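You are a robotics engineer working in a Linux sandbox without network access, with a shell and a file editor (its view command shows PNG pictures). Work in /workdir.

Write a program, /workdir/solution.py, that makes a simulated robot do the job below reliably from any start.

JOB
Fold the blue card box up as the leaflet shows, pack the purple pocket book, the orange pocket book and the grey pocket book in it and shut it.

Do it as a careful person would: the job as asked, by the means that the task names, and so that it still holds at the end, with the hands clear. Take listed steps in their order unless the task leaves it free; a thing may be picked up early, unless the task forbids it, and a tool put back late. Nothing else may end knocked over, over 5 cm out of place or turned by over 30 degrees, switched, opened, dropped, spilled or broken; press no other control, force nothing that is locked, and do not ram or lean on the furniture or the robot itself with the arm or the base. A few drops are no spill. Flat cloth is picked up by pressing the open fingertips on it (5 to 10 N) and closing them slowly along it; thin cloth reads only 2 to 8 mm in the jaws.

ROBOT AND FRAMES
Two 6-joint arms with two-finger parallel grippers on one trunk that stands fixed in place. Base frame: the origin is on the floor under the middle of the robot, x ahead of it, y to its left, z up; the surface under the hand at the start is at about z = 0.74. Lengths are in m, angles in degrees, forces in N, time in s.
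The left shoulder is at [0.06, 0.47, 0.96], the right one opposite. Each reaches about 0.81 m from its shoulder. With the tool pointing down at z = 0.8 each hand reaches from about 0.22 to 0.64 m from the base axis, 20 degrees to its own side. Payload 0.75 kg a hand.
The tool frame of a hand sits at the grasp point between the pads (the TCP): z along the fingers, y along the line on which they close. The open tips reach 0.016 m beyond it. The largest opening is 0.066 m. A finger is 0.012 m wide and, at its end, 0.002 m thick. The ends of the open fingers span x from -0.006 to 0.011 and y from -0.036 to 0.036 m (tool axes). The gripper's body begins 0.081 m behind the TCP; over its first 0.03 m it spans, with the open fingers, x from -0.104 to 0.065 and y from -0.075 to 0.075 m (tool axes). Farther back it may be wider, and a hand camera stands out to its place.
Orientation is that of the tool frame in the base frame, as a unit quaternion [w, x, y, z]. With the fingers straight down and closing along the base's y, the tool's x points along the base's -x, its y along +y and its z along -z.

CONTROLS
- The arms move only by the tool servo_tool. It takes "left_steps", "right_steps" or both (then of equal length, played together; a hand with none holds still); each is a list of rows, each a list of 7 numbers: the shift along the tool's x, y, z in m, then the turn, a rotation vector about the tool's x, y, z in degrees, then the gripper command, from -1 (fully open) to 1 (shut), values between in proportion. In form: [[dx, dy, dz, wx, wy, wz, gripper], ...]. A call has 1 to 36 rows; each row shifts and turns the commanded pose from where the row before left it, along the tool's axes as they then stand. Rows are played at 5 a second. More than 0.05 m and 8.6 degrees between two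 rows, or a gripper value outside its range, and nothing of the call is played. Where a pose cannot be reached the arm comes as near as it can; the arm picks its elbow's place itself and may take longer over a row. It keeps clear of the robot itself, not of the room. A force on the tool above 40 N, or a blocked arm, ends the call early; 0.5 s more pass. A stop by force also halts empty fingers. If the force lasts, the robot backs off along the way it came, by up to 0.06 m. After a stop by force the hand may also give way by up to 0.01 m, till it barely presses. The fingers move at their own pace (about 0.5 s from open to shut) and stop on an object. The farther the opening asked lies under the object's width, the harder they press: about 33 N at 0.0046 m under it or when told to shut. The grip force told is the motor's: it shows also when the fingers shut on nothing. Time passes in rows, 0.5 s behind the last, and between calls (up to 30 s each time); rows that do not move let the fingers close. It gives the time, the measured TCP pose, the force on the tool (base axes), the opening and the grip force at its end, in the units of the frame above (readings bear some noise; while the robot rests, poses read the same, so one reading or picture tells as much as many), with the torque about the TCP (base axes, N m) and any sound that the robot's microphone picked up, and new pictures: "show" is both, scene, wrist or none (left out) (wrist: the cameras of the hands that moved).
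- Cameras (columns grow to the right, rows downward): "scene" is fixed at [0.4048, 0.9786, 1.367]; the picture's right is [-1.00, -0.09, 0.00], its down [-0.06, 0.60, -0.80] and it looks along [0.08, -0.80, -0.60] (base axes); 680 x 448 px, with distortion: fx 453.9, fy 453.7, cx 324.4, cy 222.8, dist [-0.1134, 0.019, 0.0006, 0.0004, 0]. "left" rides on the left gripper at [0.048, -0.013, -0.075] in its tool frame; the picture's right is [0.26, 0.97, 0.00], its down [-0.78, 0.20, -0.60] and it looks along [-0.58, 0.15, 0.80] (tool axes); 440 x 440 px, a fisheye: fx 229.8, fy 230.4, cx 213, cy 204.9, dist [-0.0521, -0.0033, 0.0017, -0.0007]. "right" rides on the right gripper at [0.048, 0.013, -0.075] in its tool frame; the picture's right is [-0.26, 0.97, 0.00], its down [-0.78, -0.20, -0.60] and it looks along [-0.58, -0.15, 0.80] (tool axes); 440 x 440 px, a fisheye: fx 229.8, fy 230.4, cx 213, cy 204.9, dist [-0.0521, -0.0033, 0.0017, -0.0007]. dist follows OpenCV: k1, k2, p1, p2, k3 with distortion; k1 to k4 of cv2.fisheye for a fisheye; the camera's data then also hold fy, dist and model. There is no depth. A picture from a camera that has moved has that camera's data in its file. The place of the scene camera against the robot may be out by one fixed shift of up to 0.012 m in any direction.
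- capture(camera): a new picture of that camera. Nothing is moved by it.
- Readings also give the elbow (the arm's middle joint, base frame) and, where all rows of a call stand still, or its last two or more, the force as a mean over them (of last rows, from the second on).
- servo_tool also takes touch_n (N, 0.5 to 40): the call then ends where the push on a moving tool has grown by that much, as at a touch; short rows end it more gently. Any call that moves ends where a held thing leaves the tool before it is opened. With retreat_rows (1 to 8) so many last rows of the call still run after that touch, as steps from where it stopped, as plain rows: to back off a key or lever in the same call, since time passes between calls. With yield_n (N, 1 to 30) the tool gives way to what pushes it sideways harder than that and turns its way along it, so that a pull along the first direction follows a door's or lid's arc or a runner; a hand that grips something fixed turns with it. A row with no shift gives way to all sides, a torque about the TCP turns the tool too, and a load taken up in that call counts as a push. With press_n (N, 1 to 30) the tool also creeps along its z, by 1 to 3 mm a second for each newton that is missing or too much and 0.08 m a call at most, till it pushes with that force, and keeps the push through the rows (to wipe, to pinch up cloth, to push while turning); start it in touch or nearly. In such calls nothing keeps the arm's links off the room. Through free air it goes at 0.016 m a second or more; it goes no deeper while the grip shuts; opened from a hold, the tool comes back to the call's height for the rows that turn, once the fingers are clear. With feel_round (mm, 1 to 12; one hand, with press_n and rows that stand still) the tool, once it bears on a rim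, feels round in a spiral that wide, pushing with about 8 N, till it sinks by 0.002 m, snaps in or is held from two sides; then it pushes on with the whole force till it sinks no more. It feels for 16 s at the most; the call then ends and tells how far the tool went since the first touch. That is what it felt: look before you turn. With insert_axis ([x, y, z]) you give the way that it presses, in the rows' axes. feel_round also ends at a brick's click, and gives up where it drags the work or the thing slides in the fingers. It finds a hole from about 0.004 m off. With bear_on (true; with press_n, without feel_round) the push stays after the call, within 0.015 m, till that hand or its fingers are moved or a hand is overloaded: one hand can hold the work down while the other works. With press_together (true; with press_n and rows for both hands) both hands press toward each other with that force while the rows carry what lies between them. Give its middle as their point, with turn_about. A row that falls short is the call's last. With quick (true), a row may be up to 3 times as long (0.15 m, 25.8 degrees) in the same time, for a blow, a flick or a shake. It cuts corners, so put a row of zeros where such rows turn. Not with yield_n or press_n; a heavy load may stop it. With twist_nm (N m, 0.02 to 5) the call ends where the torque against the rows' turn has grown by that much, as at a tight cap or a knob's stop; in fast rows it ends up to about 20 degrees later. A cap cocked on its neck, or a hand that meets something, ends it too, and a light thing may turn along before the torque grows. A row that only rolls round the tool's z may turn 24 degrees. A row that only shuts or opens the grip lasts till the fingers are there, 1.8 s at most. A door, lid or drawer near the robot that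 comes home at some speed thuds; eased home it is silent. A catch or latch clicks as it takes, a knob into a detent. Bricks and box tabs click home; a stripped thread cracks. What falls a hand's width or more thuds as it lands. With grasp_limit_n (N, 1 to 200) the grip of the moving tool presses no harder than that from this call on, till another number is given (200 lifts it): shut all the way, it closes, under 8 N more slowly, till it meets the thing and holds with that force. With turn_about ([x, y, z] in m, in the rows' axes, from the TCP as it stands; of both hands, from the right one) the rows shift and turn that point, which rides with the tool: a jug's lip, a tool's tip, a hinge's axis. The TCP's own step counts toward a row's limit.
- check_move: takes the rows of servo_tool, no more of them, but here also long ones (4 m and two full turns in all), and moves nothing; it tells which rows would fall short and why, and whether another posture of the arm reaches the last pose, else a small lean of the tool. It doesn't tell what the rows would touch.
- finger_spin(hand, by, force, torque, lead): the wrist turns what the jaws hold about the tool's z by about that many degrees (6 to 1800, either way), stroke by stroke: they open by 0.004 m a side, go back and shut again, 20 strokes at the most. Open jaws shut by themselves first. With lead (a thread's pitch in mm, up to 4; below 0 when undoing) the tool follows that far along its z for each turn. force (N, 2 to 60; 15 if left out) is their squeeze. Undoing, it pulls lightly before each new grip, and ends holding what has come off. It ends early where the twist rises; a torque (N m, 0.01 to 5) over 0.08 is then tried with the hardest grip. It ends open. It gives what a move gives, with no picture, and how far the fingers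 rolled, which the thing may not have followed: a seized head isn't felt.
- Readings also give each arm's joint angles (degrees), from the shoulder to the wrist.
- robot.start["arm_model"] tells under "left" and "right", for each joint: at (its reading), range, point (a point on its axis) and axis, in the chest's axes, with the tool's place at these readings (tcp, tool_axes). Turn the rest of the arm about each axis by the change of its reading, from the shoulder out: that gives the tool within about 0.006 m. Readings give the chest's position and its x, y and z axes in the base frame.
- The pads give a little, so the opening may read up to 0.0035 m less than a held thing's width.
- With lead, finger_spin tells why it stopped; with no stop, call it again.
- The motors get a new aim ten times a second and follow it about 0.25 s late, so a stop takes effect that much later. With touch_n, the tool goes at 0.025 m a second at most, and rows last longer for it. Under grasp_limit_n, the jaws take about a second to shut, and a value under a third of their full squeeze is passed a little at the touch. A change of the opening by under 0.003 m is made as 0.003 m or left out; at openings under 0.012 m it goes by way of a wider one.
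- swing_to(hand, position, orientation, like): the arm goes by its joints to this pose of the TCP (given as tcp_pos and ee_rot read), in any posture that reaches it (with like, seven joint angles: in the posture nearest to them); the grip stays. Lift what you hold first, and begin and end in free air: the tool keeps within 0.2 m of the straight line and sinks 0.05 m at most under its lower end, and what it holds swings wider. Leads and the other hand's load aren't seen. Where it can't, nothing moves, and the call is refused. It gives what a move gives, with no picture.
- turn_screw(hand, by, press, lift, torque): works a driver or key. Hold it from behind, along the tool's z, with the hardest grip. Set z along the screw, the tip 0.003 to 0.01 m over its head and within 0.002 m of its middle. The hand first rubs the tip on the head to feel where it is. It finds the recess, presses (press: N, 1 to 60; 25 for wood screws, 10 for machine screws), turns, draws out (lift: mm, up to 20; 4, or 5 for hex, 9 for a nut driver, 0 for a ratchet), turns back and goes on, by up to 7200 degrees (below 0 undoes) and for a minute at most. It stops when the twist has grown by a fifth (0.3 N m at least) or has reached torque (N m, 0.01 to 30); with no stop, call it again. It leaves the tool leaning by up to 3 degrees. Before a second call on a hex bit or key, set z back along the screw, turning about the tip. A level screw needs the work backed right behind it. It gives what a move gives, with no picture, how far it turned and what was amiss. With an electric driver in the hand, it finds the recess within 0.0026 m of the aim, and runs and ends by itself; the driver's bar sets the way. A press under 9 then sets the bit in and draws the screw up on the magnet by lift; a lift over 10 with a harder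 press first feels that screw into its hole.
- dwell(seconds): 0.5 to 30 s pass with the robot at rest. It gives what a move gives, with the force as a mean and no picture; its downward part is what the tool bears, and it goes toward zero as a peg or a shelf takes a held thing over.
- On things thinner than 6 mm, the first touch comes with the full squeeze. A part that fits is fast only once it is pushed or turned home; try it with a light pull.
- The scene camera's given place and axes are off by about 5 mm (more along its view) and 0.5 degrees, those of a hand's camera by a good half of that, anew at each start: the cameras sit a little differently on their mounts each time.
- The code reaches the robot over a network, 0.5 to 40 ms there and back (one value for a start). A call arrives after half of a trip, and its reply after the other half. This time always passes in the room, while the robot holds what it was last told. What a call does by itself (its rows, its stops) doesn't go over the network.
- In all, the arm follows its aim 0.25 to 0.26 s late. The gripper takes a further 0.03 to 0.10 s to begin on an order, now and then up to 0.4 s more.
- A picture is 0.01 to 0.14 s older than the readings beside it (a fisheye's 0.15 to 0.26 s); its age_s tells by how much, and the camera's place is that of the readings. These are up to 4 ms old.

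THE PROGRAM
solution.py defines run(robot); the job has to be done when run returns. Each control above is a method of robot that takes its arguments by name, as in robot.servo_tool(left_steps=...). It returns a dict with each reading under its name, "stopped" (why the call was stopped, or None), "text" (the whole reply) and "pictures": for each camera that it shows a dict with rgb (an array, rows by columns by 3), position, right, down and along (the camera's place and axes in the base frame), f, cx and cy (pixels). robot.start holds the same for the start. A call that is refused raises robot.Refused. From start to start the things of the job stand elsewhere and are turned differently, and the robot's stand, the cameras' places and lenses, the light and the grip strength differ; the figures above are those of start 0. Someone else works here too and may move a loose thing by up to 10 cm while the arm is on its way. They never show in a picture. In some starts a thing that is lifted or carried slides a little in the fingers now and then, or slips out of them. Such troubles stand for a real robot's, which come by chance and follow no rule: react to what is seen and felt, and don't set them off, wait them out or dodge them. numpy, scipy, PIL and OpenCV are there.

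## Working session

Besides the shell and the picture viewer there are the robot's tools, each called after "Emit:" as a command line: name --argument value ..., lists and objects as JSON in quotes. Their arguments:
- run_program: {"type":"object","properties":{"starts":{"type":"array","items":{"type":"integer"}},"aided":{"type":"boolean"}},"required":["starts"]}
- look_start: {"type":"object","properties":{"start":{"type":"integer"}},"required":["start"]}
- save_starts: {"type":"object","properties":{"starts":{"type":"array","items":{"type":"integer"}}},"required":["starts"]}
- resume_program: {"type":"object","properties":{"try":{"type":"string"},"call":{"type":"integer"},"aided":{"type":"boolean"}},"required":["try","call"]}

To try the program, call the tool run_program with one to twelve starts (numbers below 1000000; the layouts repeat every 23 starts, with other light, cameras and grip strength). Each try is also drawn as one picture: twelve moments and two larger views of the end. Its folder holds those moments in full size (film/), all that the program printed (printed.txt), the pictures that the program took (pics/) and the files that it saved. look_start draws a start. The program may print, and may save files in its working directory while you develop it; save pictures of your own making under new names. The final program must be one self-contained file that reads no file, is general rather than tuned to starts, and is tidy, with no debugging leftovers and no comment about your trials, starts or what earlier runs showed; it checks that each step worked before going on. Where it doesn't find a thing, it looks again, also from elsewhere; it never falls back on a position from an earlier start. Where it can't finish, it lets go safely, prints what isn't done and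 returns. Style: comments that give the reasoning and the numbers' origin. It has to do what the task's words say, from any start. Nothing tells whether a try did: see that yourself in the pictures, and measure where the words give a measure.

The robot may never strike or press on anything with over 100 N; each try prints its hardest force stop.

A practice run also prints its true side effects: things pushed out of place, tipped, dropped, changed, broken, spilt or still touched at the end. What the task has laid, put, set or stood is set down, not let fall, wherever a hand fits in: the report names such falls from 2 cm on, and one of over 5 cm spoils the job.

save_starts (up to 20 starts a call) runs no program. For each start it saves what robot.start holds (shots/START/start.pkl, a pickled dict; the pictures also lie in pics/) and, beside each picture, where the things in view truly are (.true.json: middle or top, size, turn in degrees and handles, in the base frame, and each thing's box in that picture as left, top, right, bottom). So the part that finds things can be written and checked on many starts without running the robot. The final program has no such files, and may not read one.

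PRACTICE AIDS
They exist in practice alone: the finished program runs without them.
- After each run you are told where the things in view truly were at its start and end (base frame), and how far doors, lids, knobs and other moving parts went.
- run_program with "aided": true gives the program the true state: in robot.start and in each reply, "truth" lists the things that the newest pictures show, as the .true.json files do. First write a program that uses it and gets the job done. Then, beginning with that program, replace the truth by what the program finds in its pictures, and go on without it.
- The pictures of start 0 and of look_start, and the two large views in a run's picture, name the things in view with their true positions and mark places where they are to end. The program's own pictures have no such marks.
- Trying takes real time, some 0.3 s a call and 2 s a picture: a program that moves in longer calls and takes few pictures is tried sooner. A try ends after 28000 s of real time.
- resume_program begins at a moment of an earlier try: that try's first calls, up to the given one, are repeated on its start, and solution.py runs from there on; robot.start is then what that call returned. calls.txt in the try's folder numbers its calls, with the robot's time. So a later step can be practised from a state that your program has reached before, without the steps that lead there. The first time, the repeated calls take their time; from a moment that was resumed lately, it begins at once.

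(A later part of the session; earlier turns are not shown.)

```bash
cd /workdir && cat src/60_bench.py src/65_move.py
```

```text
# --------------------------------------------------------------------------------------- looking

class Bench:
    """Both arms and all that is known of the scene."""

    def __init__(self, robot):
        self.link = Link(robot)
        self.left, self.right = Arm(self.link, "left"), Arm(self.link, "right")
        self.box = self.table = None
        self.books = {}       # books on the table, in the base frame
        self.aboard = {}      # books on the box, in the box frame
        self.locked = False   # whether the front wall's tabs are home

    def use(self, arm):
        """Clear the other arm out of this one's way."""
        # Where both hands are at the box, the left one is on top and has to leave first.
        if arm is self.right or apart(self.left.here(), self.right.here())[0] < 300:
            self.left.park()
        if arm is self.left:
            self.right.park()
        return arm

    def survey(self, arm, place):
        """Look at the flat blank from several postures, and calibrate the arm on its known outline."""
        middle = apply(place, (0, 25, 0))
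        heading = rot_z(atan2(*(middle - arm.shoulder)[1::-1]))
        views, tips = [], []
        # The tool's lean sideways and towards the shoulder, its spin and its distance.
        for side, lean, spin, distance in ((0, 0, 0, 200), (0, -30, 0, 190), (35, 0, -60, 160), (0, 15, -85, 130),
                                           (-35, 0, 0, 160), (-20, -15, 85, 150), (0, 15, 60, 130), (0, 0, 0, 100)):
            # A blank that is out of reach is looked at from farther back and more aslant.
            for far in np.linspace(0, 1, 21):
                R = heading @ rot((side * (1 - 0.7 * far), lean - (55 + lean) * far, 0)) @ rot_z(spin) @ DOWN
                T = tool_at(middle, R, vec(-10 + 50 * far, 0, distance + 280 * far))
                if arm.ease([T]) > 4:
                    arm.travel(T, 50)
                    camera = arm.look()
                    _, rough = match_blank(camera, place[:2, 3], vec(110, 110), yaw_of(place) + np.arange(-12, 13, 2))
                    seen, information, agreeing = fit_blank(camera, rough)
                    if agreeing > 120:
                        views.append((camera, seen, information))
                        tips += find_tips(camera, arm.mount)
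                    break
        if len(views) < 4:
            return None, []
        place, misfit = calibrate(arm, views, tips, place)
        say(arm.name, len(views), len(tips), round(misfit, 1), arm.offsets, arm.mount[:3, 3])
        # Views that disagree mean that the blank was moved in between.
        return place if misfit < 4 else None, [camera for camera, _, _ in views]

    def find_blank(self):
        """Find the blank and calibrate both arms on it. Returns the pictures, or None if it moved meanwhile."""
        self.use(self.left).park()
        scene = Camera(self.link.call("capture", camera="scene")["pictures"]["scene"])
        _, place = match_blank(scene, vec(430, 50), vec(250, 550), np.arange(0, 360, 4))
        arms, places, cameras = (self.left, self.right), [], []
        for arm in arms:
            place, views = self.survey(self.use(arm), place)
            if place is None:
                return None
            places.append(place)
            cameras += [(arm, camera) for camera in views]
        # No view shows how an arm is turned about its shoulder; but both arms have seen the same blank.
        levers = [np.radians(np.cross(Z, T[:3, 3] - arm.shoulder))[:2] for arm, T in zip(arms, places)]
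        turns = np.linalg.solve(np.column_stack([levers[0], -levers[1]]), (places[1] - places[0])[:2, 3])
        say("turns", turns, yaw_of(places[0]) + turns[0] - yaw_of(places[1]) - turns[1])
        if np.abs(turns).max() > 3:
            return None
        for arm, turn in zip(arms, turns):
            arm.offsets[0] += arm.sign * turn
        self.box = Box(about(self.left.shoulder, rot_z(turns[0])) @ places[0])
        return [camera.placed(arm.forward(camera.joints + arm.offsets) @ arm.mount) for arm, camera in cameras]

    def find_things(self):
        """Find the blank and the books, and map the table."""
        cameras = self.find_blank() or self.find_blank() or self.find_blank()
        if not cameras:
            raise Failed("the flat blank is not to be seen")
        cameras += self.find_books(PACKING_ORDER)
        self.table = Table(cameras, self.box.place, self.books.values())

    def find_books(self, colours):
        """Look over the whole table in reach, then closely at the likeliest places of each book."""
        cameras, guesses = [], {colour: [] for colour in colours}
        for x, y in ((350, -130), (580, -130), (580, -380), (350, -380), (350, 20), (550, 100), (580, 370), (350, 300)):
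            arm = self.use(self.right if y < 0 else self.left)
            T = arm.view_pose(vec(x, y, TABLE), 300, Y)
            if T is not None:
                arm.go(T, max(200, self.headroom()), WIDE)
                cameras.append(arm.look())
                for colour in colours:
                    guesses[colour].append(find_book(cameras[-1], colour, on_table(x, y, 0), (170, 280)))
        for colour in colours:
            # Views that see it at the same place back each other up.
            votes = [sum(score ** 3 for other, score in guesses[colour] if apart(book, other)[0] < 20) + own / 10
                     for book, own in guesses[colour]]
            ranked = [guesses[colour][n] for n in np.argsort(votes)[::-1]]
            say(colour, [(round(float(s), 2), *B[:2, 3].astype(int).tolist()) for B, s in ranked[:4]])
            for book, score in ranked[:4]:
                if score < 0.7:
                    book = self.inspect(self.right if book[1, 3] < 0 else self.left, colour, book)
                if book is not None:
                    self.note(colour, book)
                    break
            else:
                raise Failed("the %s book is nowhere to be seen" % colour)
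        return cameras

    def inspect(self, arm, colour, book):
        """Look down on a place; the book's pose if it lies thereabouts."""
        for distance, reach, least in ((170, 25, 0.45), (270, 130, 0.55)):
            T = arm.view_pose(book[:3, 3], max(distance, self.headroom() + 45), book[:3, 0])
            if T is not None:
                self.use(arm).go(T, self.headroom(), WIDE)
                arm.follow([(T, WIDE)])
                found, score = find_book(arm.look(), colour, book, reach)
                self.check_book(colour, found, score)
                if score > least:
                    return found
        return None

    def note(self, colour, book):
        """Remember where a book lies: on the table, or on the box and so moving with it."""
        self.books.pop(colour, None)
        self.aboard.pop(colour, None)
        book = on_table(*book[:2, 3], yaw_of(book))
        local = inverse(self.box.place) @ book
        if abs(local[0, 3]) < 105 and -60 < local[1, 3] < 230:
            self.aboard[colour] = up(CARD) @ local
        else:
            self.books[colour] = book

    def whereabouts(self, colour):
        return self.box.place @ self.aboard[colour] if colour in self.aboard else self.books[colour]

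    def headroom(self):
        """A height over the table at which the fingertips clear the box."""
        return max(100, np.vstack(self.box.corners())[:, 2].max() + 30)

    def see(self, loose=None, focus=(0, 30, 0)):
        """Look at the box and update its place, and the angles of the creases for which `loose` lists some to try."""
        arm, loose, guesses = self.use(self.left), loose or {}, [{}]
        if self.box.angles["back wall"] > 0:
            # Once raised, the lid may be shut, ajar or sprung open to any degree, and it keeps creeping.
            loose = {"back wall": np.arange(8, 91, 4), "lid": np.arange(0, 97, 4), "lid flap": np.arange(22, 100, 8)}
            guesses += [dict(zip(loose, state)) for state in ((88, 92, 86), (86, 78, 90), (50, 50, 45), (32, 40, 55), (30, 0, 55))]
        for attempt in range(3):
            across = arm.here()[:3, 1] if attempt == 0 else self.box.place[:3, 2 - attempt]
            T = arm.view_pose(apply(self.box.place, focus), self.headroom() + 110 + 40 * attempt, across)
            if T is None:
                continue
            arm.go(T, self.headroom(), WIDE)
            arm.follow([(T, WIDE)])
            camera = arm.look()
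            # The wider search is for a box that was pushed aside.
            for reach, turn in ((30, 4), (150, 90)):
                box, agreement = max((match_box(camera, self.box.folded(guess), loose, reach, turn) for guess in guesses),
                                     key=lambda match: match[1])
                if agreement <= 0.85:
                    self.check_box(box, agreement, 0)
                if agreement > 0.85:
                    box, agreeing = fit_box(camera, box, loose)
                    self.check_box(box, agreement, agreeing)
                    if agreeing > 50:
                        self.box = box
                        return camera
        raise Failed("the box does not look as it should")

    def approach(self, T, opening, arm=None):
        """Come down from above to a pose in the box frame."""
        arm, T = arm or self.left, self.box.place @ T
        arm.go(T, self.headroom(), opening)
        arm.move(T, opening, speed=20, within=1.0)

    def play(self, stops, push=(0, 0, 0), arm=None, **options):
        """Arm.follow for poses and a push in the box frame."""
        place = self.box.place
        (arm or self.left).follow([(place @ T, opening) for T, opening in stops], push=place[:3, :3] @ push, **options)

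    def fingertips(self, side=0):
        """Where the left hand's fingertips are in the box frame: their middle, or the one on a side."""
        return apply(inverse(self.box.place) @ self.left.pose(), TIP + Y * side * self.left.gap() / 2)

    def let_go(self, arm):
        """Open a little, so as not to spread the card round the fingers, draw them out and rise."""
        here = arm.here()
        if apply(here, TIP)[2] < TABLE + self.headroom() - 5:
            arm.follow([(here, np.clip(arm.gap() + 12, 20, WIDE) if arm.gap() > 0.8 else None)], rest=1)
            arm.follow([(arm.raised(here @ up(-40), 0), None)], speed=20)
            arm.rise(self.headroom())

    def put_down(self, arm):
        """If the jaws still hold a book, lower it until something bears it."""
        if arm.holds_book():
            here = arm.here()
            with suppress(Stopped):
                arm.follow([(up(TABLE + 5 - apply(here, TIP)[2]) @ here, None)], speed=4, touch_n=12)

    def get_clear(self):
        """Let go of everything and lift both hands."""
        for arm in (self.left, self.right):
            self.put_down(arm)
            # A hand that is caught on the card may be stopped again on its way out.
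            for _ in range(3):
                with suppress(Stopped):
                    self.let_go(arm)
            arm.learn_lag()

    def attempt(self, step, *arguments):
        """Do a step; if the robot cuts it short, get clear and return None."""
        try:
            return step(*arguments)
        except Stopped as stop:
            say(stop)
            self.get_clear()
            return None

    def wait(self, seconds):
        self.link.call("dwell", seconds=seconds)


# ------------------------------------------------------------------ moving the books and the box

PIVOT = 75 * Y       # about this point the half-folded box turns in the least room
# Books are carried just over the 23 mm blocks on the table, and so cannot fall far if they slip.
# At that height they go round the box's side and in between its back ears.
CARRY_HEIGHT = 34
WAY_IN = np.array([(165, 120, 0), (0, 120, 0), (0, 4, 0)])


def low_points(poses):
    """The box's middle, and the points of a hand in some poses that are low enough to meet things on the table."""
    points = np.vstack([np.zeros(3)] + [apply(T, HAND_POINTS) for T in poses])
    return points[points[:, 2] < 30]


class Mover(Bench):
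    """Carrying the books, and sliding the box to where the arms can work on it."""

    def way_in(self, book, goal):
        """The places that a book passes on its way into the box."""
        x, y, _ = apply(inverse(self.box.place), book[:3, 3])
        passed = 0 if x > 110 and y < 120 else 1 if y > 110 else 2
        return [pose(goal[:3, :3], point) for point in apply(self.box.place, WAY_IN[passed:])]

    def plan_carry(self, arm, book, goal, boxed):
        """The least tilted hold across a book that serves all the way: (hold, places to pass), or None.

        A book may be laid either way round. Only a nearly upright hand fits between the box's walls."""
        def room(hold, way):
            places = [blend(book, way[0], u) for u in (0, 1 / 3, 2 / 3)] + way
            return min(arm.ease([way[-1] @ hold]), arm.ease(up(CARRY_HEIGHT) @ T @ hold for T in places))

        ways = [[*(self.way_in(book, end) if boxed else ()), end] for end in (goal, goal @ pose(rot_z(180)))]
        tilts, sides = (range(-20, 21, 5), (-4, 0, 4)) if boxed else (range(-45, 46, 5), range(-12, 13, 3))
        for tilt, side in sorted(((t, s) for t in tilts for s in sides), key=lambda lean: abs(lean[0]) + 4 * abs(lean[1])):
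            holds = [tool_at((0, 0, max(6, 1.5 + 33 * sin(abs(side)))), rot_y(side) @ rot_x(tilt) @ axes(-Z, way * X)) for way in (1, -1)]
            plans = [(hold, way) for hold in holds for way in ways if apply(hold, BODY)[:, 2].min() > 20 and arm.ease([book @ hold]) > 3]
            rooms = [room(*plan) for plan in plans]
            if max(rooms, default=0) > 3:
                return plans[np.argmax(rooms)]
        return None

    def bare_spots(self, book, places, near):
        """Where a book could lie on the table with the box at any of `places`, the nearest to `near` first."""
        things = [apply(other, BOOK_CORNERS) for other in self.books.values() if other is not book]
        room = self.table.room(self.table.free, things + [apply(place, np.vstack(self.box.corners())) for place in places])
        spots = [on_table(x, y, yaw) for x in range(260, 540, 20) for y in range(-300, 241, 20) for yaw in range(0, 180, 30)]
        # The outline takes in the open fingers.
        outline = np.array([(x, y, 0) for x in (-36, 0, 36) for y in (-41, -14, 14, 41)])
        return (spot for spot in sorted(spots, key=lambda T: np.linalg.norm(T[:2, 3] - near)) if room(apply(spot, outline)) > 18)

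    def leaves_room(self, place):
        """Whether the box at a place leaves a bare spot at which one arm can pass a book to the other."""
        things = [apply(book, BOOK_CORNERS) for book in self.books.values()] + [apply(place, np.vstack(self.box.corners()))]
        room = self.table.room(self.table.free, things)
        # The left hand has to stand upright there; the right one may lean.
        return any(room(spot[None]) > 66 for spot in np.mgrid[280:500:10, -100:200:10].reshape(2, -1).T
                   if np.hypot(*spot - self.left.shoulder[:2]) < 600 and np.hypot(*spot - self.right.shoulder[:2]) < 670)

    def plan_leg(self, book, goal, boxed):
        """The arm, hold and way of a book's next move: to its goal, or else to where the other arm takes over."""
        arms = (self.left, self.right)
        for arm in arms:
            plan = self.plan_carry(arm, book, goal, boxed)
            if plan:
                return (arm, *plan)
        first, second = ([arm for arm in arms if self.plan_carry(arm, T, T, upright)] for T, upright in ((book, False), (goal, boxed)))
        for spot in self.bare_spots(book, [self.box.place], (380, 40)) if first else ():
            if any(self.plan_carry(arm, pose(p=12 * arm.sign * Y) @ spot, goal, boxed) for arm in second):
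                for arm in first:
                    plan = self.plan_carry(arm, book, spot, False)
                    if plan:
                        return (arm, *plan)
        raise Failed("a book lies out of reach")

    def carry(self, arm, book, hold, way):
        """Carry a book past some places and set it down at the last. Returns where it now lies."""
        goal = way[-1]
        arm.go(up(20) @ book @ hold, self.headroom(), WIDE)
        arm.move(up(20) @ book @ hold, WIDE, speed=20, within=1.5)
        arm.follow([(book @ hold, None)], speed=6)
        arm.follow([(book @ hold, 0)], rest=5, grasp_limit_n=20)
        # Only if the box stands between the book and the first of these places is it lifted over the walls.
        rim = apply(self.box.place, self.box.rim())
        near = cdist(rim[:, :2], np.linspace(book[:2, 3], way[0][:2, 3], 30)).min(1) < (55 if len(way) != 2 else 0)
        height = max(CARRY_HEIGHT + 6, rim[near, 2].max(initial=0) - TABLE + 18)
        start, first = arm.raised(book @ hold, height), arm.raised(way[0] @ hold, height)
        say("carry", arm.name, "gap", round(arm.gap(), 1), "h", round(height), len(way), "tilt", np.round(np.degrees(np.arcsin(hold[:2, 2]))))
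        for move in (lambda: arm.follow([(start, None)], speed=10), lambda: arm.follow([(first, None)], speed=18, turn_speed=5.5),
                     lambda: arm.follow([(arm.raised(T @ hold, CARRY_HEIGHT + 6), None) for T in way for _ in range(2)], speed=12),
                     lambda: arm.move(up(8) @ goal @ hold, speed=10, within=1.5), lambda: arm.follow([(up(-1) @ goal @ hold, None)], speed=3)):
            # The pads give, so a held book reads about a millimetre less than its width.
            if not 49 < arm.gap() < 57:
                raise Stopped("the book is not in the jaws")
            move()
        arm.follow([(goal @ hold, 58)], rest=2)
        arm.rise(self.headroom())
        return goal

    def bring(self, colour, goal, boxed):
        """Get a book from wherever it lies to a place in the box or on the table."""
        arm, slipped = self.right if self.whereabouts(colour)[1, 3] < -60 else self.left, False
        for count in range(12):
            book = self.inspect(arm, colour, self.whereabouts(colour))
            if book is None:
                self.find_books([colour])
                arm = self.right if self.whereabouts(colour)[1, 3] < 0 else self.left
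                continue
            self.note(colour, book)
            book = self.whereabouts(colour)
            miss = np.abs(apply(inverse(goal) @ book, BOOK_CORNERS)).max(0) - BOOK / 2
            # A book that has merely dropped into its place is taken up again and set down.
            if (miss[:2] < (vec(6, 8) + max(0, count - 5) if boxed else 15)).all() and not (slipped and count < 9):
                return
            seen_by, (arm, hold, way) = arm, self.plan_leg(book, goal, boxed)
            # An arm takes a book only where its own camera has just seen it.
            if arm is not seen_by:
                continue
            slipped = self.attempt(self.carry, arm, book, hold, way) is None
            self.note(colour, on_table(*apply(arm.here(), TIP)[:2], yaw_of(arm.here() @ inverse(hold))) if slipped else way[-1])
        raise Failed("the %s book does not get to its place" % colour)

    def reach(self, left, options=(1, -1), right=lambda option: [], pressed=(), suits=lambda place: True):
        """Make sure that the arms can do a move, if need be by sliding the box on the table.

        `left(option)` and `right(option)` list the hands' poses in the box frame; the usual options
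        are the two ways round of the jaws. `pressed` lists points that the table has to bear, and `suits`
        is a further test of the box's place. Returns the best option."""
        moves = [(option, left(option), right(option)) for option in options]
        moves = [(*move, low_points(move[1] + move[2])) for move in moves]
        bare = self.table.room(self.table.free | self.table.air)

        def room(place, move):
            # The right hand works at the box's right side, which has to face that arm, or the arms would cross.
            if move[2] and place[1, 0] > -0.6:
                return -100
            helper = self.right.ease(place @ up(-depth) @ T for T in move[2] for depth in (0, 15))
            if helper < 0 or bare(apply(place, move[3])) < 3:
                return min(helper, -1)
            return min(helper, self.left.ease(place @ T for T in move[1]))

        def merit(move):
            # Of the options that are easy enough, the one with the least swing of the joints wins.
            ease = room(self.box.place, move)
            if ease < 8:
                return ease
            return min(ease, 25) + 10 - np.abs(self.left.joints(self.box.place @ move[1][0]) - self.left.aim).max() / 36

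        def best_route(books, slack):
            # A few steps more are worth it for a place that leaves the arms more room.
            best, most, longest = None, 4, np.inf
            for route in self.routes(self.margins(books, slack)):
                if len(route) > longest or most > 12:
                    break
                ease = max(room(route[-1], move) for move in moves) if self.borne(route[-1], pressed) > 8 else 0
                if ease > most and suits(route[-1]):
                    best, most, longest = route, ease, min(longest, len(route) + 3)
            return best

        for _ in range(10):
            move = max(moves, key=merit)
            if merit(move) > 2.5 and self.borne(self.box.place, pressed) > 0 and suits(self.box.place):
                hand = apply(self.box.place, move[3])
                if all((np.abs(apply(inverse(book), hand)) > BOOK / 2 + (4, 4, 22)).any(1).all() for book in self.books.values()):
                    return move[0]
                self.make_way([self.box.place], [hand])
                continue
            # If there is no other way, books are moved, and then the box may brush what it should keep clear of.
            for slack, books in ((slack, books) for slack in (0, 20) for books in (self.books, {})):
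                route = best_route(books, slack)
                if route:
                    break
            else:
                break
            if books is self.books:
                self.attempt(self.slide, route, slack)
            else:
                self.make_way(route, [apply(place, np.vstack(self.box.corners())) for place in route])
            self.see()
        raise Failed("the box cannot be brought within reach")

    def make_way(self, route, shapes):
        """Lay the book that reaches farthest into some shapes aside, clear of the box's route."""
        colour = max(self.books, key=lambda colour: max(inside(hull(shape), [p]) for shape in shapes
                                                        for p in apply(self.books[colour], BOOK_CORNERS)))
        spot = next(self.bare_spots(self.books[colour], route, (330, -90)), None)
        if spot is None:
            raise Failed("there is no room on the table")
        self.bring(colour, spot, False)

    def borne(self, place, points):
        """How far some points of the box lie inside the part of the table that surely bears them."""
        return inside(self.table.firm, apply(place, points)) if len(points) else np.inf

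    def margins(self, books, slack):
        """A function that tells how far the box at a place is clear of other things, of the robot's
        stand and of tipping off the table."""
        rim, table = self.box.rim(), self.table
        rooms = table.room(table.free | table.air), table.room(np.ones_like(table.free), [apply(book, BOOK_CORNERS) for book in books.values()])

        def margins_at(place):
            points = apply(place, rim)
            return vec(*(room(points) - 12 + slack for room in rooms), points[:, 0].min() - STAND_FRONT + 10, self.borne(place, [30 * Y]) - 55)
        return margins_at

    def routes(self, margins):
        """All ways along which the box can be slid and turned in small steps, the shortest first."""
        start, first = self.box.place, margins(self.box.place)
        queue, seen = deque([((0, 0, 0), [start], first)]), {(0, 0, 0)}
        # Pressed on, the flat blank slides but does not turn; that takes a wall to hold it by.
        steps = np.eye(3, dtype=int)[:3 if any(self.box.angles[side] > 70 for side in SIDES) else 2]
        while queue:
            (x, y, turn), route, before = queue.popleft()
            yield route
            for cell in [(x + a, y + b, (turn + c) % 48) for a, b, c in (*steps, *-steps)]:
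                if cell not in seen:
                    seen.add(cell)
                    place = pose(p=15 * vec(*cell[:2], 0)) @ start @ about(PIVOT, rot_z(7.5 * cell[2]))
                    after = margins(place)
                    # Where the box already lies too close to something, it must hardly get closer.
                    if (after >= np.where(before < 0, first - 3.5, 0)).all():
                        queue.append((cell, route + [place], after))

    def slide(self, route, slack=0, sides=SIDES):
        """Slide the box as far along a route as one sweep takes it: by a wall that stands, or else by pressing on its base."""
        if self.box.lid_angle() > 120:
            raise Failed("the box is out of reach, and its lid covers the walls")
        arm, start, margins = self.use(self.left), self.box.place, self.margins(self.books, slack)
        # A loose side stays where it is left, so it is held leaning a little inwards.
        walls = [pose(rot_z(90), WALL_MIDDLE * Y)] * self.locked + [
            self.box.crease(side) @ pose(rot_y(0 if self.locked else -5)) for side in sides if self.box.angles[side] > 70]
        holds = [wall @ tool_at(22 * Z, rot_x(tilt) @ axes(-Z, way * X)) for tilt in (0, -25, 25) for wall in walls for way in (1, -1)]
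        gripped = bool(holds)
        holds = holds or [tool_at((0, y, CARD - 0.2), rot_z(spin) @ DOWN) for y in (45, 80) for spin in (0, 180)]
        sweeps = ([blend(start @ pose(p=PIVOT), goal @ pose(p=PIVOT), u) @ pose(p=-PIVOT) for u in np.linspace(0, 1, 13)]
                  for goal in route[:0:-1] if apart(start, goal)[1] < 130)
        least = np.minimum(margins(start), 0) - 4
        plans = ((sweep, hold) for sweep in sweeps if all((margins(place) > least).all() for place in sweep) for hold in holds
                 if arm.ease(place @ hold for place in (up(70) @ start, *sweep, up(70) @ sweep[-1])) > 0)
        sweep, hold = next(plans, (None, None))
        if sweep is None:
            raise Failed("the box is out of reach")
        say("slide", sweep[-1][:2, 3], round(yaw_of(sweep[-1])))
        stops, end = [(place @ hold, None) for place in sweep], sweep[-1] @ hold
        if gripped:
            self.approach(up(38) @ hold, 30)
            self.play([(hold, None)], speed=10)
            self.play([(hold, 0)], rest=2, grasp_limit_n=200)
            arm.follow(stops, speed=10, turn_speed=3)
            arm.follow([(end, 24)], rest=1)
        else:
            self.approach(up(4) @ hold, WIDE)
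            self.play([(hold, None)], speed=2)
            # The pads grip the card twice as well as the table does, which resists with about 4 N.
            drag = 4 * unit((end - start @ hold)[:3, 3] + 1e-6)
            arm.follow(stops, push=drag - 10 * Z, speed=8, turn_speed=3)
        arm.follow([(end, None), (up(70) @ end, None)])
        self.box.place = sweep[-1]
```

```bash
cd /workdir && cat src/75_pack.py src/90_run.py dev/f2.py mock.py mk_all.sh mk.py
```

```text
# -------------------------------------------------------------------------- packing and shutting

SPRUNG = {"back wall": 50, "lid": 50}    # where the lid springs back to, if nothing holds it


class Packer(Folder):
    """Putting the books in and shutting the lid."""

    @staticmethod
    def across(way, point, lean=0):
        """The pose with the fingertips at a point and the jaws across the box, leaning sideways."""
        return tool_at(point, rot_y(lean) @ axes(-Z, way * X))

    def spread(self):
        """Open the jaws between the two outer books, which slides them apart for the third."""
        self.use(self.left)
        way = self.reach(lambda w: [self.across(w, (0, 8, height)) for height in (80, 8)])
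        self.approach(self.across(way, (0, 8, 26)), 26)
        self.play([(self.across(way, (0, 8, 9)), None)], speed=6)
        self.play([(self.across(way, (0, 8, 9)), opening) for opening in range(31, 60, 4)], rest=2)
        self.left.rise(self.headroom())

    def close_up(self, side):
        """Push an outer book back against the middle one, so that the lid's wing finds room beside it.

        The shut fingers are a wedge of 44 degrees; leaning by half of that, they slide down along the wall."""
        def path(way):
            return [self.across(way, (side * x, 8, z), -23 * side) for x, z in ((92, 62), (94, 30), (100, 26), (100, 13), (91, 13), (95, 30))]

        self.use(self.left)
        above, *down = path(self.reach(path))
        self.approach(above, 0)
        self.play([(T, 0) for T in (*down, above)], speed=5)

    def pack(self):
        """Lay the books side by side. The fingers widen upwards, so 56 mm is as far out as they go."""
        self.reach(lambda w: [self.across(w, point + 45 * Z) for point in (*WAY_IN, 90 * X, -90 * X)], suits=self.leaves_room)
        for colour, x in zip(PACKING_ORDER, (-55, 55, 0)):
            if x == 0:
                self.attempt(self.spread)
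            self.bring(colour, self.box.place @ pose(p=(x, 8, CARD)), True)
            self.see()
        for side in (1, -1):
            self.attempt(self.close_up, side)
        self.see()

    @staticmethod
    def at_lid(way, rear, lean, opening):
        """A stop of the left hand with its rear fingertip at `rear`, leaning forward by `lean`.

        It works close to the holding hand, or it would turn the box, and so it leans away from that hand."""
        return tool_at(rear + 68 * X, rot_x(lean) @ rot_y(-15) @ axes(-Z, way * Y), TIP + way * vec(5, opening / 2, 0)), opening

    def lifting(self, way, angle, back=0):
        """The pose that holds the flap by its faces while the back wall and lid stand at an angle."""
        lean = np.interp(angle, (35, 70), (0, 20))
        box = self.box.folded({"back wall": angle, "lid": 0, "lid flap": 90 + lean - angle})
        return self.at_lid(way, apply(box.frame("lid flap"), (0, 249, 0)) + back * Y, lean, CARD)[0]

    def pushing(self, way, angle, back=0, opening=WIDE):
        """The stop at which the rear finger pushes the lid, 24 mm from its end, to an angle with the table."""
        wall = min(0.89 * angle, 88)
        end = self.box.folded({"back wall": wall, "lid": angle - wall}).edge("lid")
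        steep = max(angle, 90)
        return self.at_lid(way, end + rot_x(steep) @ vec(0, -24, -CARD / 2) + back * Y, 0, opening)

    def tucking(self, way, wall, angle, flap, wider=0):
        """The stop at which the fingertips straddle the flap's crease.

        Towards the end the flap slides down along the front fingertip, which stays above the front wall."""
        box = self.box.folded({"back wall": wall, "lid": angle - wall, "lid flap": flap})
        down = np.interp(angle, (164, 170), (25, 14))
        rear = apply(box.frame("lid"), (0, 230 - np.sqrt(34.7 ** 2 - down ** 2), 0))
        front = apply(box.frame("lid flap"), (0, 230 + down, 0))
        return self.at_lid(way, rear, atan2(*(rear - front)[:0:-1]), min(WIDE, np.linalg.norm(rear - front) + wider))

    def lift_lid(self, way):
        """Lift the lid by its flap, until the back wall stays up far enough for a finger to get behind."""
        self.approach(up(26) @ self.lifting(way, 0, 12), 50)
        self.play([(self.lifting(way, 0, 12), None)], speed=8)
        self.play([(self.lifting(way, 0, 12 * u), 14 + 36 * u) for u in np.linspace(1, 0, 8)])
        self.play([(self.lifting(way, 0), 0)], rest=3, grasp_limit_n=200)
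        self.rep("grip")
        if not 1 < self.left.gap() < 4:
            raise Stopped("the jaws missed the flap")
        self.box.angles["back wall"] = 30
        self.play([(self.lifting(way, angle), None) for angle in np.linspace(0, 70, 15)], speed=7)
        self.rep("lift")
        self.wait(4)
        self.play([(self.lifting(way, angle), None) for angle in np.linspace(70, 32, 6)], speed=12)
        self.play([(self.lifting(way, 32), WIDE)], rest=2)
        self.play([self.pushing(way, 30, 14)], speed=15)
        self.rep("behind")

    def swing_lid(self, way, start, flap):
        """Push the lid up and over with one finger, and bend its flap square with the other."""
        self.box.angles.update(SPRUNG)
        self.play([self.pushing(way, angle) for angle in np.linspace(start, 138, 24)], -2 * Y, speed=7, grasp_limit_n=200)
        self.rep("push")
        # The front finger has to get onto the flap's face; on its edge the lid would jam between the jaws.
        self.play([self.tucking(way, 88, 138, flap, 20)], -2 * Y, turn_speed=3)
        self.play([(T, opening + 3) for T, opening in (self.tucking(way, 88, 138, flap, wider) for wider in (12, 8, 4, 0))], -2 * Y)
        self.rep("over")
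        # Pushed at its flap, the lid draws back until the wings catch on the back ears.
        for wall, angle, bend, force in ((88, 147, flap + 8, -1), (87, 149, 68, 2), (84, 151, 82, 5)):
            self.play([self.tucking(way, wall, angle, bend)], force * Y - Z, speed=4, turn_speed=3)
            self.rep("tuck %d" % angle)

    def lower_lid(self, way, stop, push):
        """Go to a stop with the rear fingertip on the lid, which must not be forced if something is in its way."""
        self.play([stop], push, speed=3, turn_speed=3)
        if self.fingertips(way)[2] > apply(stop[0], TIP + Y * way * stop[1] / 2)[2] + 8:
            raise Stopped("the lid is stuck")

    def tuck(self, way, start):
        """Guide the flap down inside the front wall, from an angle of the lid on."""
        # Bent this far, the flap's edge passes 8 mm inside the wall, if the front finger's lag is made up.
        lag = 0
        for wall, angle, bend in ((84, 152, 96), (84, 154, 105), (84, 156, 105), (84.5, 160, 104), (85, 162, 103),
                                  (85, 164, 101), (85.5, 167, 98), (86, 170, 95)):
            if angle >= start:
                T, opening = self.tucking(way, wall, angle, bend)
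                self.lower_lid(way, (pose(p=lag * Y) @ T, opening), 6 * Y - 2 * Z)
                lag = np.clip(lag + 0.7 * (apply(T, TIP - Y * way * opening / 2) - self.fingertips(-way))[1], -3, 7)
                self.rep("tuck %d %.1f" % (angle, lag))
        self.lower_lid(way, self.pushing(way, 170, 3, 48), -4 * Z)

    def close_lid(self):
        """Bring the lid down from wherever it stands. Returns whether it went all the way."""
        angle, flap = self.box.lid_angle(), min(self.box.angles["lid flap"] - 13, 45)
        start = min(range(30, 121, 2), key=lambda a: abs(64 + 166 * cos(a) - self.box.edge("lid")[1]))
        flat, ajar = angle < 15, angle > 150

        def first(way):
            if ajar:
                return self.tucking(way, 86, min(angle, 164) - 2, 90, 20)
            return (self.lifting(way, 0, 12), 50) if flat else self.pushing(way, start, 25)

        def poses(way):
            return [up(60) @ first(way)[0], first(way)[0], self.lifting(way, 70), self.pushing(way, 90)[0],
                    self.tucking(way, 88, 138, flap)[0], self.tucking(way, 85, 164, 96)[0]]

        # Only on the front wall's end is the holding finger out of the way of both wing and flap.
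        # It lies so flat that its tip stays off the wall's top, into which it would dig.
        way = self.hold(poses, leaning_in((106, -62, 50.5), 72, 17, (-15, 0, 15)))
        if flat:
            self.lift_lid(way)
        else:
            self.approach(*first(way))
        if not ajar:
            self.swing_lid(way, start, flap)
        self.tuck(way, min(angle, 164) - 4)
        here = self.right.here()
        self.right.follow([(up(3) @ here, None), (up(5) @ here @ up(-70), None)], speed=10)
        self.rep("free")
        for angle in (174, 177, 180.5):
            self.lower_lid(way, self.pushing(way, angle, 3, 48), -5 * Z)
        self.rep("home")
        self.wait(5)
        home = self.fingertips()[2] < 57
        self.play([(up(10) @ self.pushing(way, 180, 3, 48)[0], None)], speed=3)
        self.left.rise(self.headroom())
        self.rep("up")
        return home

    def shut(self):
        """Close the lid until it stays down. It has no catch: the springy flap holds it against the front wall."""
        for _ in range(4):
            home = self.attempt(self.close_lid)
            # A lid that is ajar shows only from the side.
            self.see(focus=(-170, 0, 0))
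            if home and self.box.lid_angle() > 172:
                return
        raise Failed("the lid does not stay shut")


# --------------------------------------------------------------------------------------- the job

STEPS = (("find the blank and the books", Packer.find_things),
         ("fold up the sides", Packer.fold_sides),
         ("turn in the ears", Packer.fold_ears),
         ("roll and lock the front wall", Packer.lock_front),
         ("pack the books", Packer.pack),
         ("fold the lid's wings and flap", Packer.fold_lid_edges),
         ("shut the lid", Packer.shut))


def run(robot):
    packer = Packer(robot)
    for n, (_, step) in enumerate(STEPS):
        try:
            step(packer)
        except (Failed, robot.Refused) as reason:
            print("Gave up: %s. Not done: %s." % (reason, ", ".join(what for what, _ in STEPS[n:])))
            break
    for step in (packer.get_clear, packer.left.park, packer.right.park):
        with suppress(Failed, robot.Refused):
            step()
def main(robot):
    J=revive(robot,Packer) if RESUME else Packer(robot); go=not RESUME; BENCH.append(J)
    for name,(_,f) in zip('found sides ears locked packed flap shut'.split(),STEPS):
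        if go:
            f(J); J.mark(name)
            if name==UNTIL: return
        go=go or name=={'front':'ears','rolled':'ears','left side':'found','right side':'found'}.get(FROM,FROM)
    J.get_clear(); J.left.park(); J.right.park()
# kinematic dry run: no physics, no pictures
exec(open('L.py').read())
import sys
exec(open('dev/hooks.py').read()); RESUME=FROM=UNTIL=None; exec(open(sys.argv[1]).read())
Arm.lag=lambda self,q,h=0: np.zeros(6)
class Mock:
    def __init__(s,i):
        s.start=dict(start(i)); s.i=i; s.t=0; s.warn=[]; s.calls=0; s.pics=0
    def servo_tool(s,**kw):
        s.calls+=1; r=dict(stopped=None,text='heard: click, click')
        for n in ('left','right'):
            if n+'_steps' not in kw: continue
            arm=s.link.arms[n]; q=arm.reading(); T=arm.forward(q); rows=kw[n+'_steps']; assert 0<len(rows)<=36; s.t+=len(rows)/5+.5
            for row in rows:
                T=T@pose(rot(row[3:6]),np.array(row[:3])*1000); q=arm.joints(T,q); hand=apply(T,HAND_POINTS)
                bad=[k for k,b in dict(limit=(q<JOINT_MIN).any() or (q>JOINT_MAX).any(),stand=np.maximum(hand[:,0]-172,hand[:,2]-838).min()<0,table=hand[40:,2].min()<745,sing=abs(q[4])<5,thing=s.hits(T,(1-row[6])*33)).items() if b]
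                if bad:
                    w=n[0]+':'+bad[0]+'@'+'/'.join(f.name for f in traceback.extract_stack()[-9:-4] if f.name not in('<lambda>','attempt','main'))
                    if w not in s.warn: s.warn.append(w)
            o=(1-rows[-1][6])*33; st=[f.name for f in traceback.extract_stack()]
            if kw.get('grasp_limit_n')==9 or abs(o-56)<1e-3: o+=8
            if o<1: o=53 if 'carry' in st else 8.3 if 'roll' in st or 'slide' in st or 'seat_tabs' in st else 2
            r.update({n+'_grasp_force':0,n+'_joint angles':np.insert(q,2,0),n+'_tcp_pos':T[:3,3]/1000,n+'_opening':o/1000})
        return r
    def hits(s,T,o):
        p=apply(T,np.vstack([finger(-1,o),finger(1,o)])); p=p[p[:,2]<TABLE+27]
        if not len(p) or 'carry' in [f.name for f in traceback.extract_stack()]: return False
        return any((np.abs(apply(inverse(B),p)[:,:2])<BOOK[:2]/2+2).all(1).any() for B in s.J.books.values())
    def dwell(s,seconds): s.t+=seconds; return dict(text='',stopped=None)
def look(self): self.link.robot.pics+=1; self.link.robot.t+=1; return self
Arm.look=look
def find_things(self):
    r=self.link.robot; r.link=self.link; r.J=self; T=truth0(r.i); P=lambda t:on_table(*np.array(t['centre'][:2])*1000,t['yaw'])
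    place=P(T['box']); self.box=Box(place); r.books={c:P(T[c+' pocket book']) for c in PACKING_ORDER}
    self.use(self.left).park()
    for a in (self.left,self.right): self.survey(self.use(a),place)
    self.find_books(PACKING_ORDER)
    t=self.table=Table.__new__(Table); t.free=np.zeros((534,267),np.uint8); o=apply(place,np.c_[OUTLINE,0*OUTLINE[:,0]])
    t.paint(t.free,np.array([(x,y) for x in (min(215,o[:,0].min()),o[:,0].max()+40) for y in (-650,o[:,1].max())]),1,0)
    for k,v in T.items():
        if 'block' in k: t.paint(t.free,apply(P(v),BOOK_CORNERS*.6),0,5)
    t.finish(t.free,place,r.books.values())
STEPS=(("find",find_things),)+STEPS[1:]
find_cut_edge=lambda *a:88
match_blank=lambda c,*a:(1,None); fit_blank=lambda *a:(0,0,0)
match_box=lambda c,box,*a:(box,1+box.angles['lid']/1000); fit_box=lambda c,box,*a:(box,99)
def find_book(c,colour,frame,reach):
    B=c.link.robot.books[colour]; J=c.link.robot.J
    return (J.whereabouts(colour) if J.table else B),0.9
Bench.check_box=Bench.check_book=Bench.rep=lambda *a,**k:None
Bench.mark=lambda s,n:say(n)
for i in (list(map(int,sys.argv[2:])) or range(23)):
    r=Mock(i); OUT.clear(); t0=time.time(); err=''
    try: main(r)
    except Failed as e: err='FAILED '+str(e)+' '+'/'.join(f.name for f in traceback.extract_tb(sys.exc_info()[2])[2:])
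    out=' '.join(w[1][:2]+w[2][0] if w[1]=='carry' else '>'+','.join(str(round(float(x))) for x in re.findall(r'-?[\d.]+',' '.join(w[2:]))) if w[1]=='slide' else w[1][:3] for w in map(str.split,OUT) if w[1] not in PACKING_ORDER+('SOUND',))
    out=re.sub('fou |sid |inn |fro |rol |loc cal cal cal ','',out)
    print(i,'%ds c%d'%(r.t,time.time()-t0),out,*r.warn,err,flush=True)
(timeout 560 python3 mock.py dev/f2.py 0 1 2 3 4 5 6 7 8 9 10 11 > v/m1.txt 2>&1 & timeout 560 python3 mock.py dev/f2.py 12 13 14 15 16 17 18 19 20 21 22 > v/m2.txt 2>&1; wait); cat v/m1.txt v/m2.txt | sed -E 's/(lef|rig) //g' > v/mock.txt
import sys,glob,pickle,base64,zlib,os
# [UNTIL=x] mk.py experiment [run_dir checkpoint]
s=''.join(open(f).read() for f in sorted(glob.glob('src/*.py')))+open('dev/harness.py').read()+open('dev/hooks.py').read()
s+='UNTIL=%r\n'%os.environ.get('UNTIL')
if len(sys.argv)>2:
    d=glob.glob('runs/'+sys.argv[2]+'*')[0]
    if sys.argv[3].isdigit():
        e=[e for e in pickle.load(open(f'{d}/log.pkl','rb')) if e['n']==int(sys.argv[3])][0]
        S=dict(n=e['n'],arms={k:v['all'] for k,v in e['arms'].items()},extra=dict(**e['bench'],table=pickle.load(open(f'{d}/table.pkl','rb')))); sys.argv[3]=sys.argv[4]
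    else: S=pickle.load(open(f'{d}/states.pkl','rb'))[sys.argv[3]]
    s+='FROM=%r\nRESUME=%r\n'%(sys.argv[3],base64.b64encode(zlib.compress(pickle.dumps(S)))); print('resume',d,'call',S['n'])
else: s+='RESUME=FROM=None\n'
open('solution.py','w').write(s+open(sys.argv[1]).read())
```

```bash
cd /workdir && sed -i "s/kw.get('grasp_limit_n')==9 or/kw.get('grasp_limit_n') in (7,9) or/" mock.py && sh mk_all.sh; cut -c1-230 v/mock.txt
```

```text
0 1244s c12 ear cal cal >386,208,-99 loc >388,247,-107 cal cal cal cal pac >343,292,-107 >345,244,-69 fla shu 
1 1296s c8 >429,359,-121 >418,322,-92 ear >423,293,-69 cal >374,227,-99 loc >376,237,-107 cal cal car cal cal cal pac >301,237,-107 fla >363,188,-69 shu 
2 1219s c5 ear >397,199,-97 cal loc >402,248,-112 cal cal car cal cal pac >357,308,-112 >357,250,-67 fla >354,214,-74 shu 
3 1214s c5 cal ear >381,205,-97 cal loc >366,235,-97 cal cal car cal pac >336,280,-97 fla >338,206,-75 shu 
4 1266s c5 ear >395,131,-52 >379,161,-89 loc >394,207,-127 cal cal car cal car cal pac >349,282,-127 >408,313,-179 fla >337,202,-74 shu 
5 1259s c8 >377,385,-86 ear >404,348,-56 cal >378,225,-102 cal loc cal cal car cal pac >303,240,-102 fla >340,162,-64 shu 
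6 1308s c11 >381,384,-58 >402,376,-50 ear cal cal >385,191,-96 loc >389,240,-110 cal cal cal cal pac >314,255,-110 >311,217,-81 fla >343,192,-73 shu 
7 1246s c5 ear >389,131,-47 >369,145,-85 loc >380,207,-122 car cal car cal cal pac >320,252,-122 >311,196,-77 fla >341,211,-77 shu 
8 1415s c6 >470,107,66 >476,136,88 >476,181,88 >428,112,21 ear >380,141,-16 >332,86,-47 loc >332,176,-47 car cal car cal car cal pac >356,39,-24 >394,33,6 >394,18,6 fla >326,48,-54 shu 
9 1223s c5 ear >425,228,-70 >392,207,-100 loc >398,240,-115 cal car cal car cal pac >352,300,-115 >350,243,-70 fla shu 
10 1298s c10 >534,334,96 >523,317,58 ear >486,347,20 cal >385,204,-100 loc >388,244,-107 cal car cal cal cal pac >328,274,-107 >326,235,-77 fla shu 
11 1300s c7 >366,339,-100 >369,301,-70 ear >385,276,-47 cal >365,170,-85 loc >350,230,-85 cal cal cal car cal pac >320,275,-85 fla >337,235,-77 shu 
12 1259s c5 ear >394,107,-52 >364,143,-82 loc >373,205,-120 car cal car cal car cal pac >313,250,-120 >304,203,-82 fla >336,193,-75 shu 
13 1261s c8 ear cal >373,214,-97 cal loc >375,239,-105 cal cal cal car cal pac >315,254,-105 fla >333,176,-68 shu 
14 1278s c6 >426,275,51 ear >418,257,28 >358,237,-69 >368,206,-92 cal loc >368,251,-92 cal car cal car cal pac >338,281,-92 fla >340,216,-77 shu 
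15 1253s c5 ear >411,308,-60 >372,236,-98 cal loc >372,251,-98 car cal cal cal cal pac >312,251,-98 fla >344,221,-76 shu 
16 1322s c8 >432,289,-63 ear cal car >380,217,-101 cal loc cal car cal car cal pac >320,262,-101 fla >338,193,-71 shu 
17 1297s c8 >423,416,-113 >417,377,-84 ear >437,358,-68 car >388,202,-99 loc >388,262,-99 car cal car cal cal pac >343,292,-99 >344,278,-76 fla >344,218,-76 shu 
18 1283s c6 >420,313,-130 >403,277,-100 ear >432,258,-85 >433,172,-100 cal loc >450,238,-130 cal cal cal cal cal pac >345,268,-130 >395,309,-175 fla >344,218,-78 shu 
19 1265s c5 >368,177,-86 ear >387,133,-48 >368,147,-86 loc >375,215,-116 car cal car cal car cal pac >345,290,-116 >342,233,-71 fla shu 
20 1184s c4 >418,252,-69 ear >368,221,-91 car cal pac >308,236,-91 fla >340,216,-76 shu 
21 1241s c9 >463,368,137 ear cal >384,225,-103 car cal pac >324,270,-103 fla >341,201,-73 shu 
22 1264s c5 >398,175,-78 ear >420,157,-64 >398,205,-101 loc >404,238,-116 car cal cal cal car cal pac >329,268,-116 >323,235,-79 fla shu 
```

```bash
cd /workdir && cp -r src v/src_ctx13 && python3 mk.py dev/f2.py && cat dev/harness.py dev/hooks.py
```

```text
# ---- dev harness
import pickle, traceback, base64, zlib, time
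np.set_printoptions(precision=2,suppress=True,linewidth=170)
BENCH=[];LOG=[];OUT=[];STATES={}
def say(*a): OUT.append('#%d '%Link.n+' '.join(str(x) for x in a))
Link.n=0
_call=Link.call
def _logged(self,control,**kw):
    r=_call(self,control,**kw); Link.n+=1
    for l in r['text'].split('\n'):
        if re.search('sound|click|thud|heard|microph',l): say('SOUND',l[:120])
    LOG.append(dict(bench=BENCH[0].state() if BENCH else None,n=Link.n,control=control,kw=kw,r=r,arms={k:dict(off=a.offsets,mount=a.mount,cmd=a.command,all=pickle.loads(pickle.dumps({k:v for k,v in a.__dict__.items() if k!='link'}))) for k,a in getattr(self,'arms',{}).items()}))
    return r
Link.call=_logged
_ai=Arm.__init__
def _arm_init(self,link,name):
    _ai(self,link,name); link.__dict__.setdefault('arms',{})[name]=self
Arm.__init__=_arm_init
def tru(link):
    return {t['name'].replace('blue card box','').strip() or 'box':t for t in link.reply.get('truth',[])}
SHORT={'left side':'LS','right side':'RS','left front ear':'LFE','right front ear':'RFE','left back ear':'LBE','right back ear':'RBE','front wall':'FW','wall top':'WT','inner wall':'IW','back wall':'BW','lid':'LID','lid flap':'FL','left lid wing':'LW','right lid wing':'RW'}
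def angles(link):
    T=tru(link); s=' '.join('%s=%g'%(v,T[k]['now']) for k,v in SHORT.items() if k in T and abs(T[k]['now'])>0.4)
    b=T.get('box')
    return s+(' | box %s %g tilt %s'%(b['centre'],b['yaw'],b.get('tilt')) if b else ' | no box')
def checkpoint(name,link,**extra):
    STATES[name]=dict(n=Link.n,arms={k:{a:b for a,b in v.__dict__.items() if a!='link'} for k,v in link.arms.items()},extra=extra)
    STATES[name]=pickle.loads(pickle.dumps(STATES[name])); say('checkpoint',name)
def restore(robot):
    S=pickle.loads(zlib.decompress(base64.b64decode(RESUME))); link=Link(robot); Link.n=S['n']; link.arms={}
    for k,d in S['arms'].items():
        a=Arm.__new__(Arm); a.push=np.zeros(3); a.__dict__.update(d); a.link=link; link.arms[k]=a; a.__dict__.setdefault('sent',a.forward(a.command)); a.__dict__.setdefault('checks',20)
    return link,S['extra']
def run(robot):
    try: main(robot)
    except Exception: say(traceback.format_exc()); print('EXC')
    if BENCH and BENCH[0].table: pickle.dump(dict(BENCH[0].table.__dict__),open('table.pkl','wb'))
    pickle.dump(LOG,open('log.pkl','wb')); pickle.dump(STATES,open('states.pkl','wb')); open('out.txt','w').write('\n'.join(OUT)+'\n')
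def rep(arm,box,tag,show='none'):
    g=float(np.clip(1-2*arm.opening/WIDE,-1,1))
    if show!='none': arm.link.call('servo_tool',show=show,**{arm.name+'_steps':[[0.]*6+[g]]})
    r=arm.link.reply; T=inverse(box)@arm.pose(); o=r[arm.name+'_opening']*1000
    f=lambda v:np.round(v,1)
    say(tag,'tips',f(apply(T,TIP+(0,-o/2,0))),f(apply(T,TIP+(0,o/2,0))),'open %.1f'%o,r[arm.name+'_grasp_force'],'F',np.round(box[:3,:3].T@r.get(arm.name+'_mean force') if 'mean force' in r['text'] else box[:3,:3].T@r[arm.name+'_contact_force']),angles(arm.link))
def tbox(link,box,ref):
    t=tru(link)['box']; return on_table(*(box[:2,3]+np.array(t['centre'][:2])*1000-ref),yaw_of(box))

FLAT={}
def true_box(link,box):
    """dev: the box state from the truth"""
    T=tru(link); P=[];Q=[]
    for k in PANELS:
        if k in T: box.angles[k]=T[k]['now']
    box.place=np.eye(4)
    for k,t in T.items():
        if k in CENTRES: P.append(apply(box.frame(k if k!='box' else 'base'),CENTRES[k])[:2]); Q.append(np.array(t['centre'][:2])*1000)
    P=np.array(P);Q=np.array(Q);p=P-P.mean(0);q=Q-Q.mean(0)
    yaw=atan2((p[:,0]*q[:,1]-p[:,1]*q[:,0]).sum(),(p*q).sum())
    box.place=on_table(*(Q.mean(0)-rot_z(yaw)[:2,:2]@P.mean(0)),yaw)
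    return box
CENTRES={'front wall': (0.3, -88.6, 1.5), 'wall top': (0.1, -115.8, 1.5), 'inner wall': (-0.2, -143.0, 1.5), 'back wall': (-0.0, 87.6, 1.5), 'lid': (0.1, 171.2, 1.5), 'lid flap': (-0.2, 249.3, 1.5), 'left side': (-130.4, -0.2, 1.5), 'left front ear': (-130.7, -90.1, 1.5), 'left back ear': (-130.4, 87.4, 1.5), 'left lid wing': (-119.7, 174.1, 1.5), 'box': (0.0, 0.0, 1.5)}
for _k,_v in list(CENTRES.items()):
    if _k.startswith('left'): CENTRES['right'+_k[4:]]=(-_v[0],_v[1],_v[2])
def true_book(link,c):
    t=tru(link).get(c+' pocket book'); return None if t is None else pose(rot_z(t['yaw']),np.array(t['centre'])*1000-Z*8)
def _check_box(self,box,agreement,n):
    T=tru(self.link)
    if 'box' not in T: say('see %.2f %d'%(agreement,n),{SHORT[k]:round(v) for k,v in box.angles.items() if v}); return
    t=true_box(self.link,Box(np.eye(4),box.angles)); d=inverse(t.place)@box.place
    say('see %.2f %d'%(agreement,n),'err',np.round(d[:2,3],1),'%.1f'%yaw_of(d),' '.join('%s%+.0f'%(SHORT[k].lower(),box.angles[k]-t.angles[k]) for k in SHORT if abs(box.angles[k]-t.angles[k])>1.5),angles(self.link))
def _check_book(self,c,B,score):
    T=true_book(self.link,c)
    say(c,'%.2f'%score,B[:2,3].round(),*(() if T is None else ('err',(B-T)[:2,3].round(),round((yaw_of(B)-yaw_of(T)+90)%180-90))))
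def _rep(self,tag,C=np.eye(4),arm=None): rep(arm or self.left,self.box.place@C,tag)
def _mark(self,name):
    d={k:v for k,v in self.__dict__.items() if k not in ('link','left','right','box','table')}
    checkpoint(name,self.link,d=d,box=dict(self.box.__dict__),table=dict(self.table.__dict__))
def _state(self):
    return pickle.loads(pickle.dumps(dict(d={k:v for k,v in self.__dict__.items() if k not in ('link','left','right','box','table')},box=self.box and dict(self.box.__dict__))))
Bench.state=_state
Bench.check_box=_check_box; Bench.check_book=_check_book; Bench.rep=_rep; Bench.mark=_mark
def revive(robot,cls):
    link,ex=restore(robot); J=cls.__new__(cls); J.__dict__.update(ex['d']); J.link=link; J.left=link.arms['left']; J.right=link.arms['right']
    J.box=Box(**ex['box']); J.table=Table.__new__(Table); J.table.__dict__.update(ex['table'])
    if 0: J.table.firm=hull(np.vstack([J.table.firm[:,0]]+[apply(B,BOOK_CORNERS)[:,:2] for B in J.books.values()]))
    return J
```

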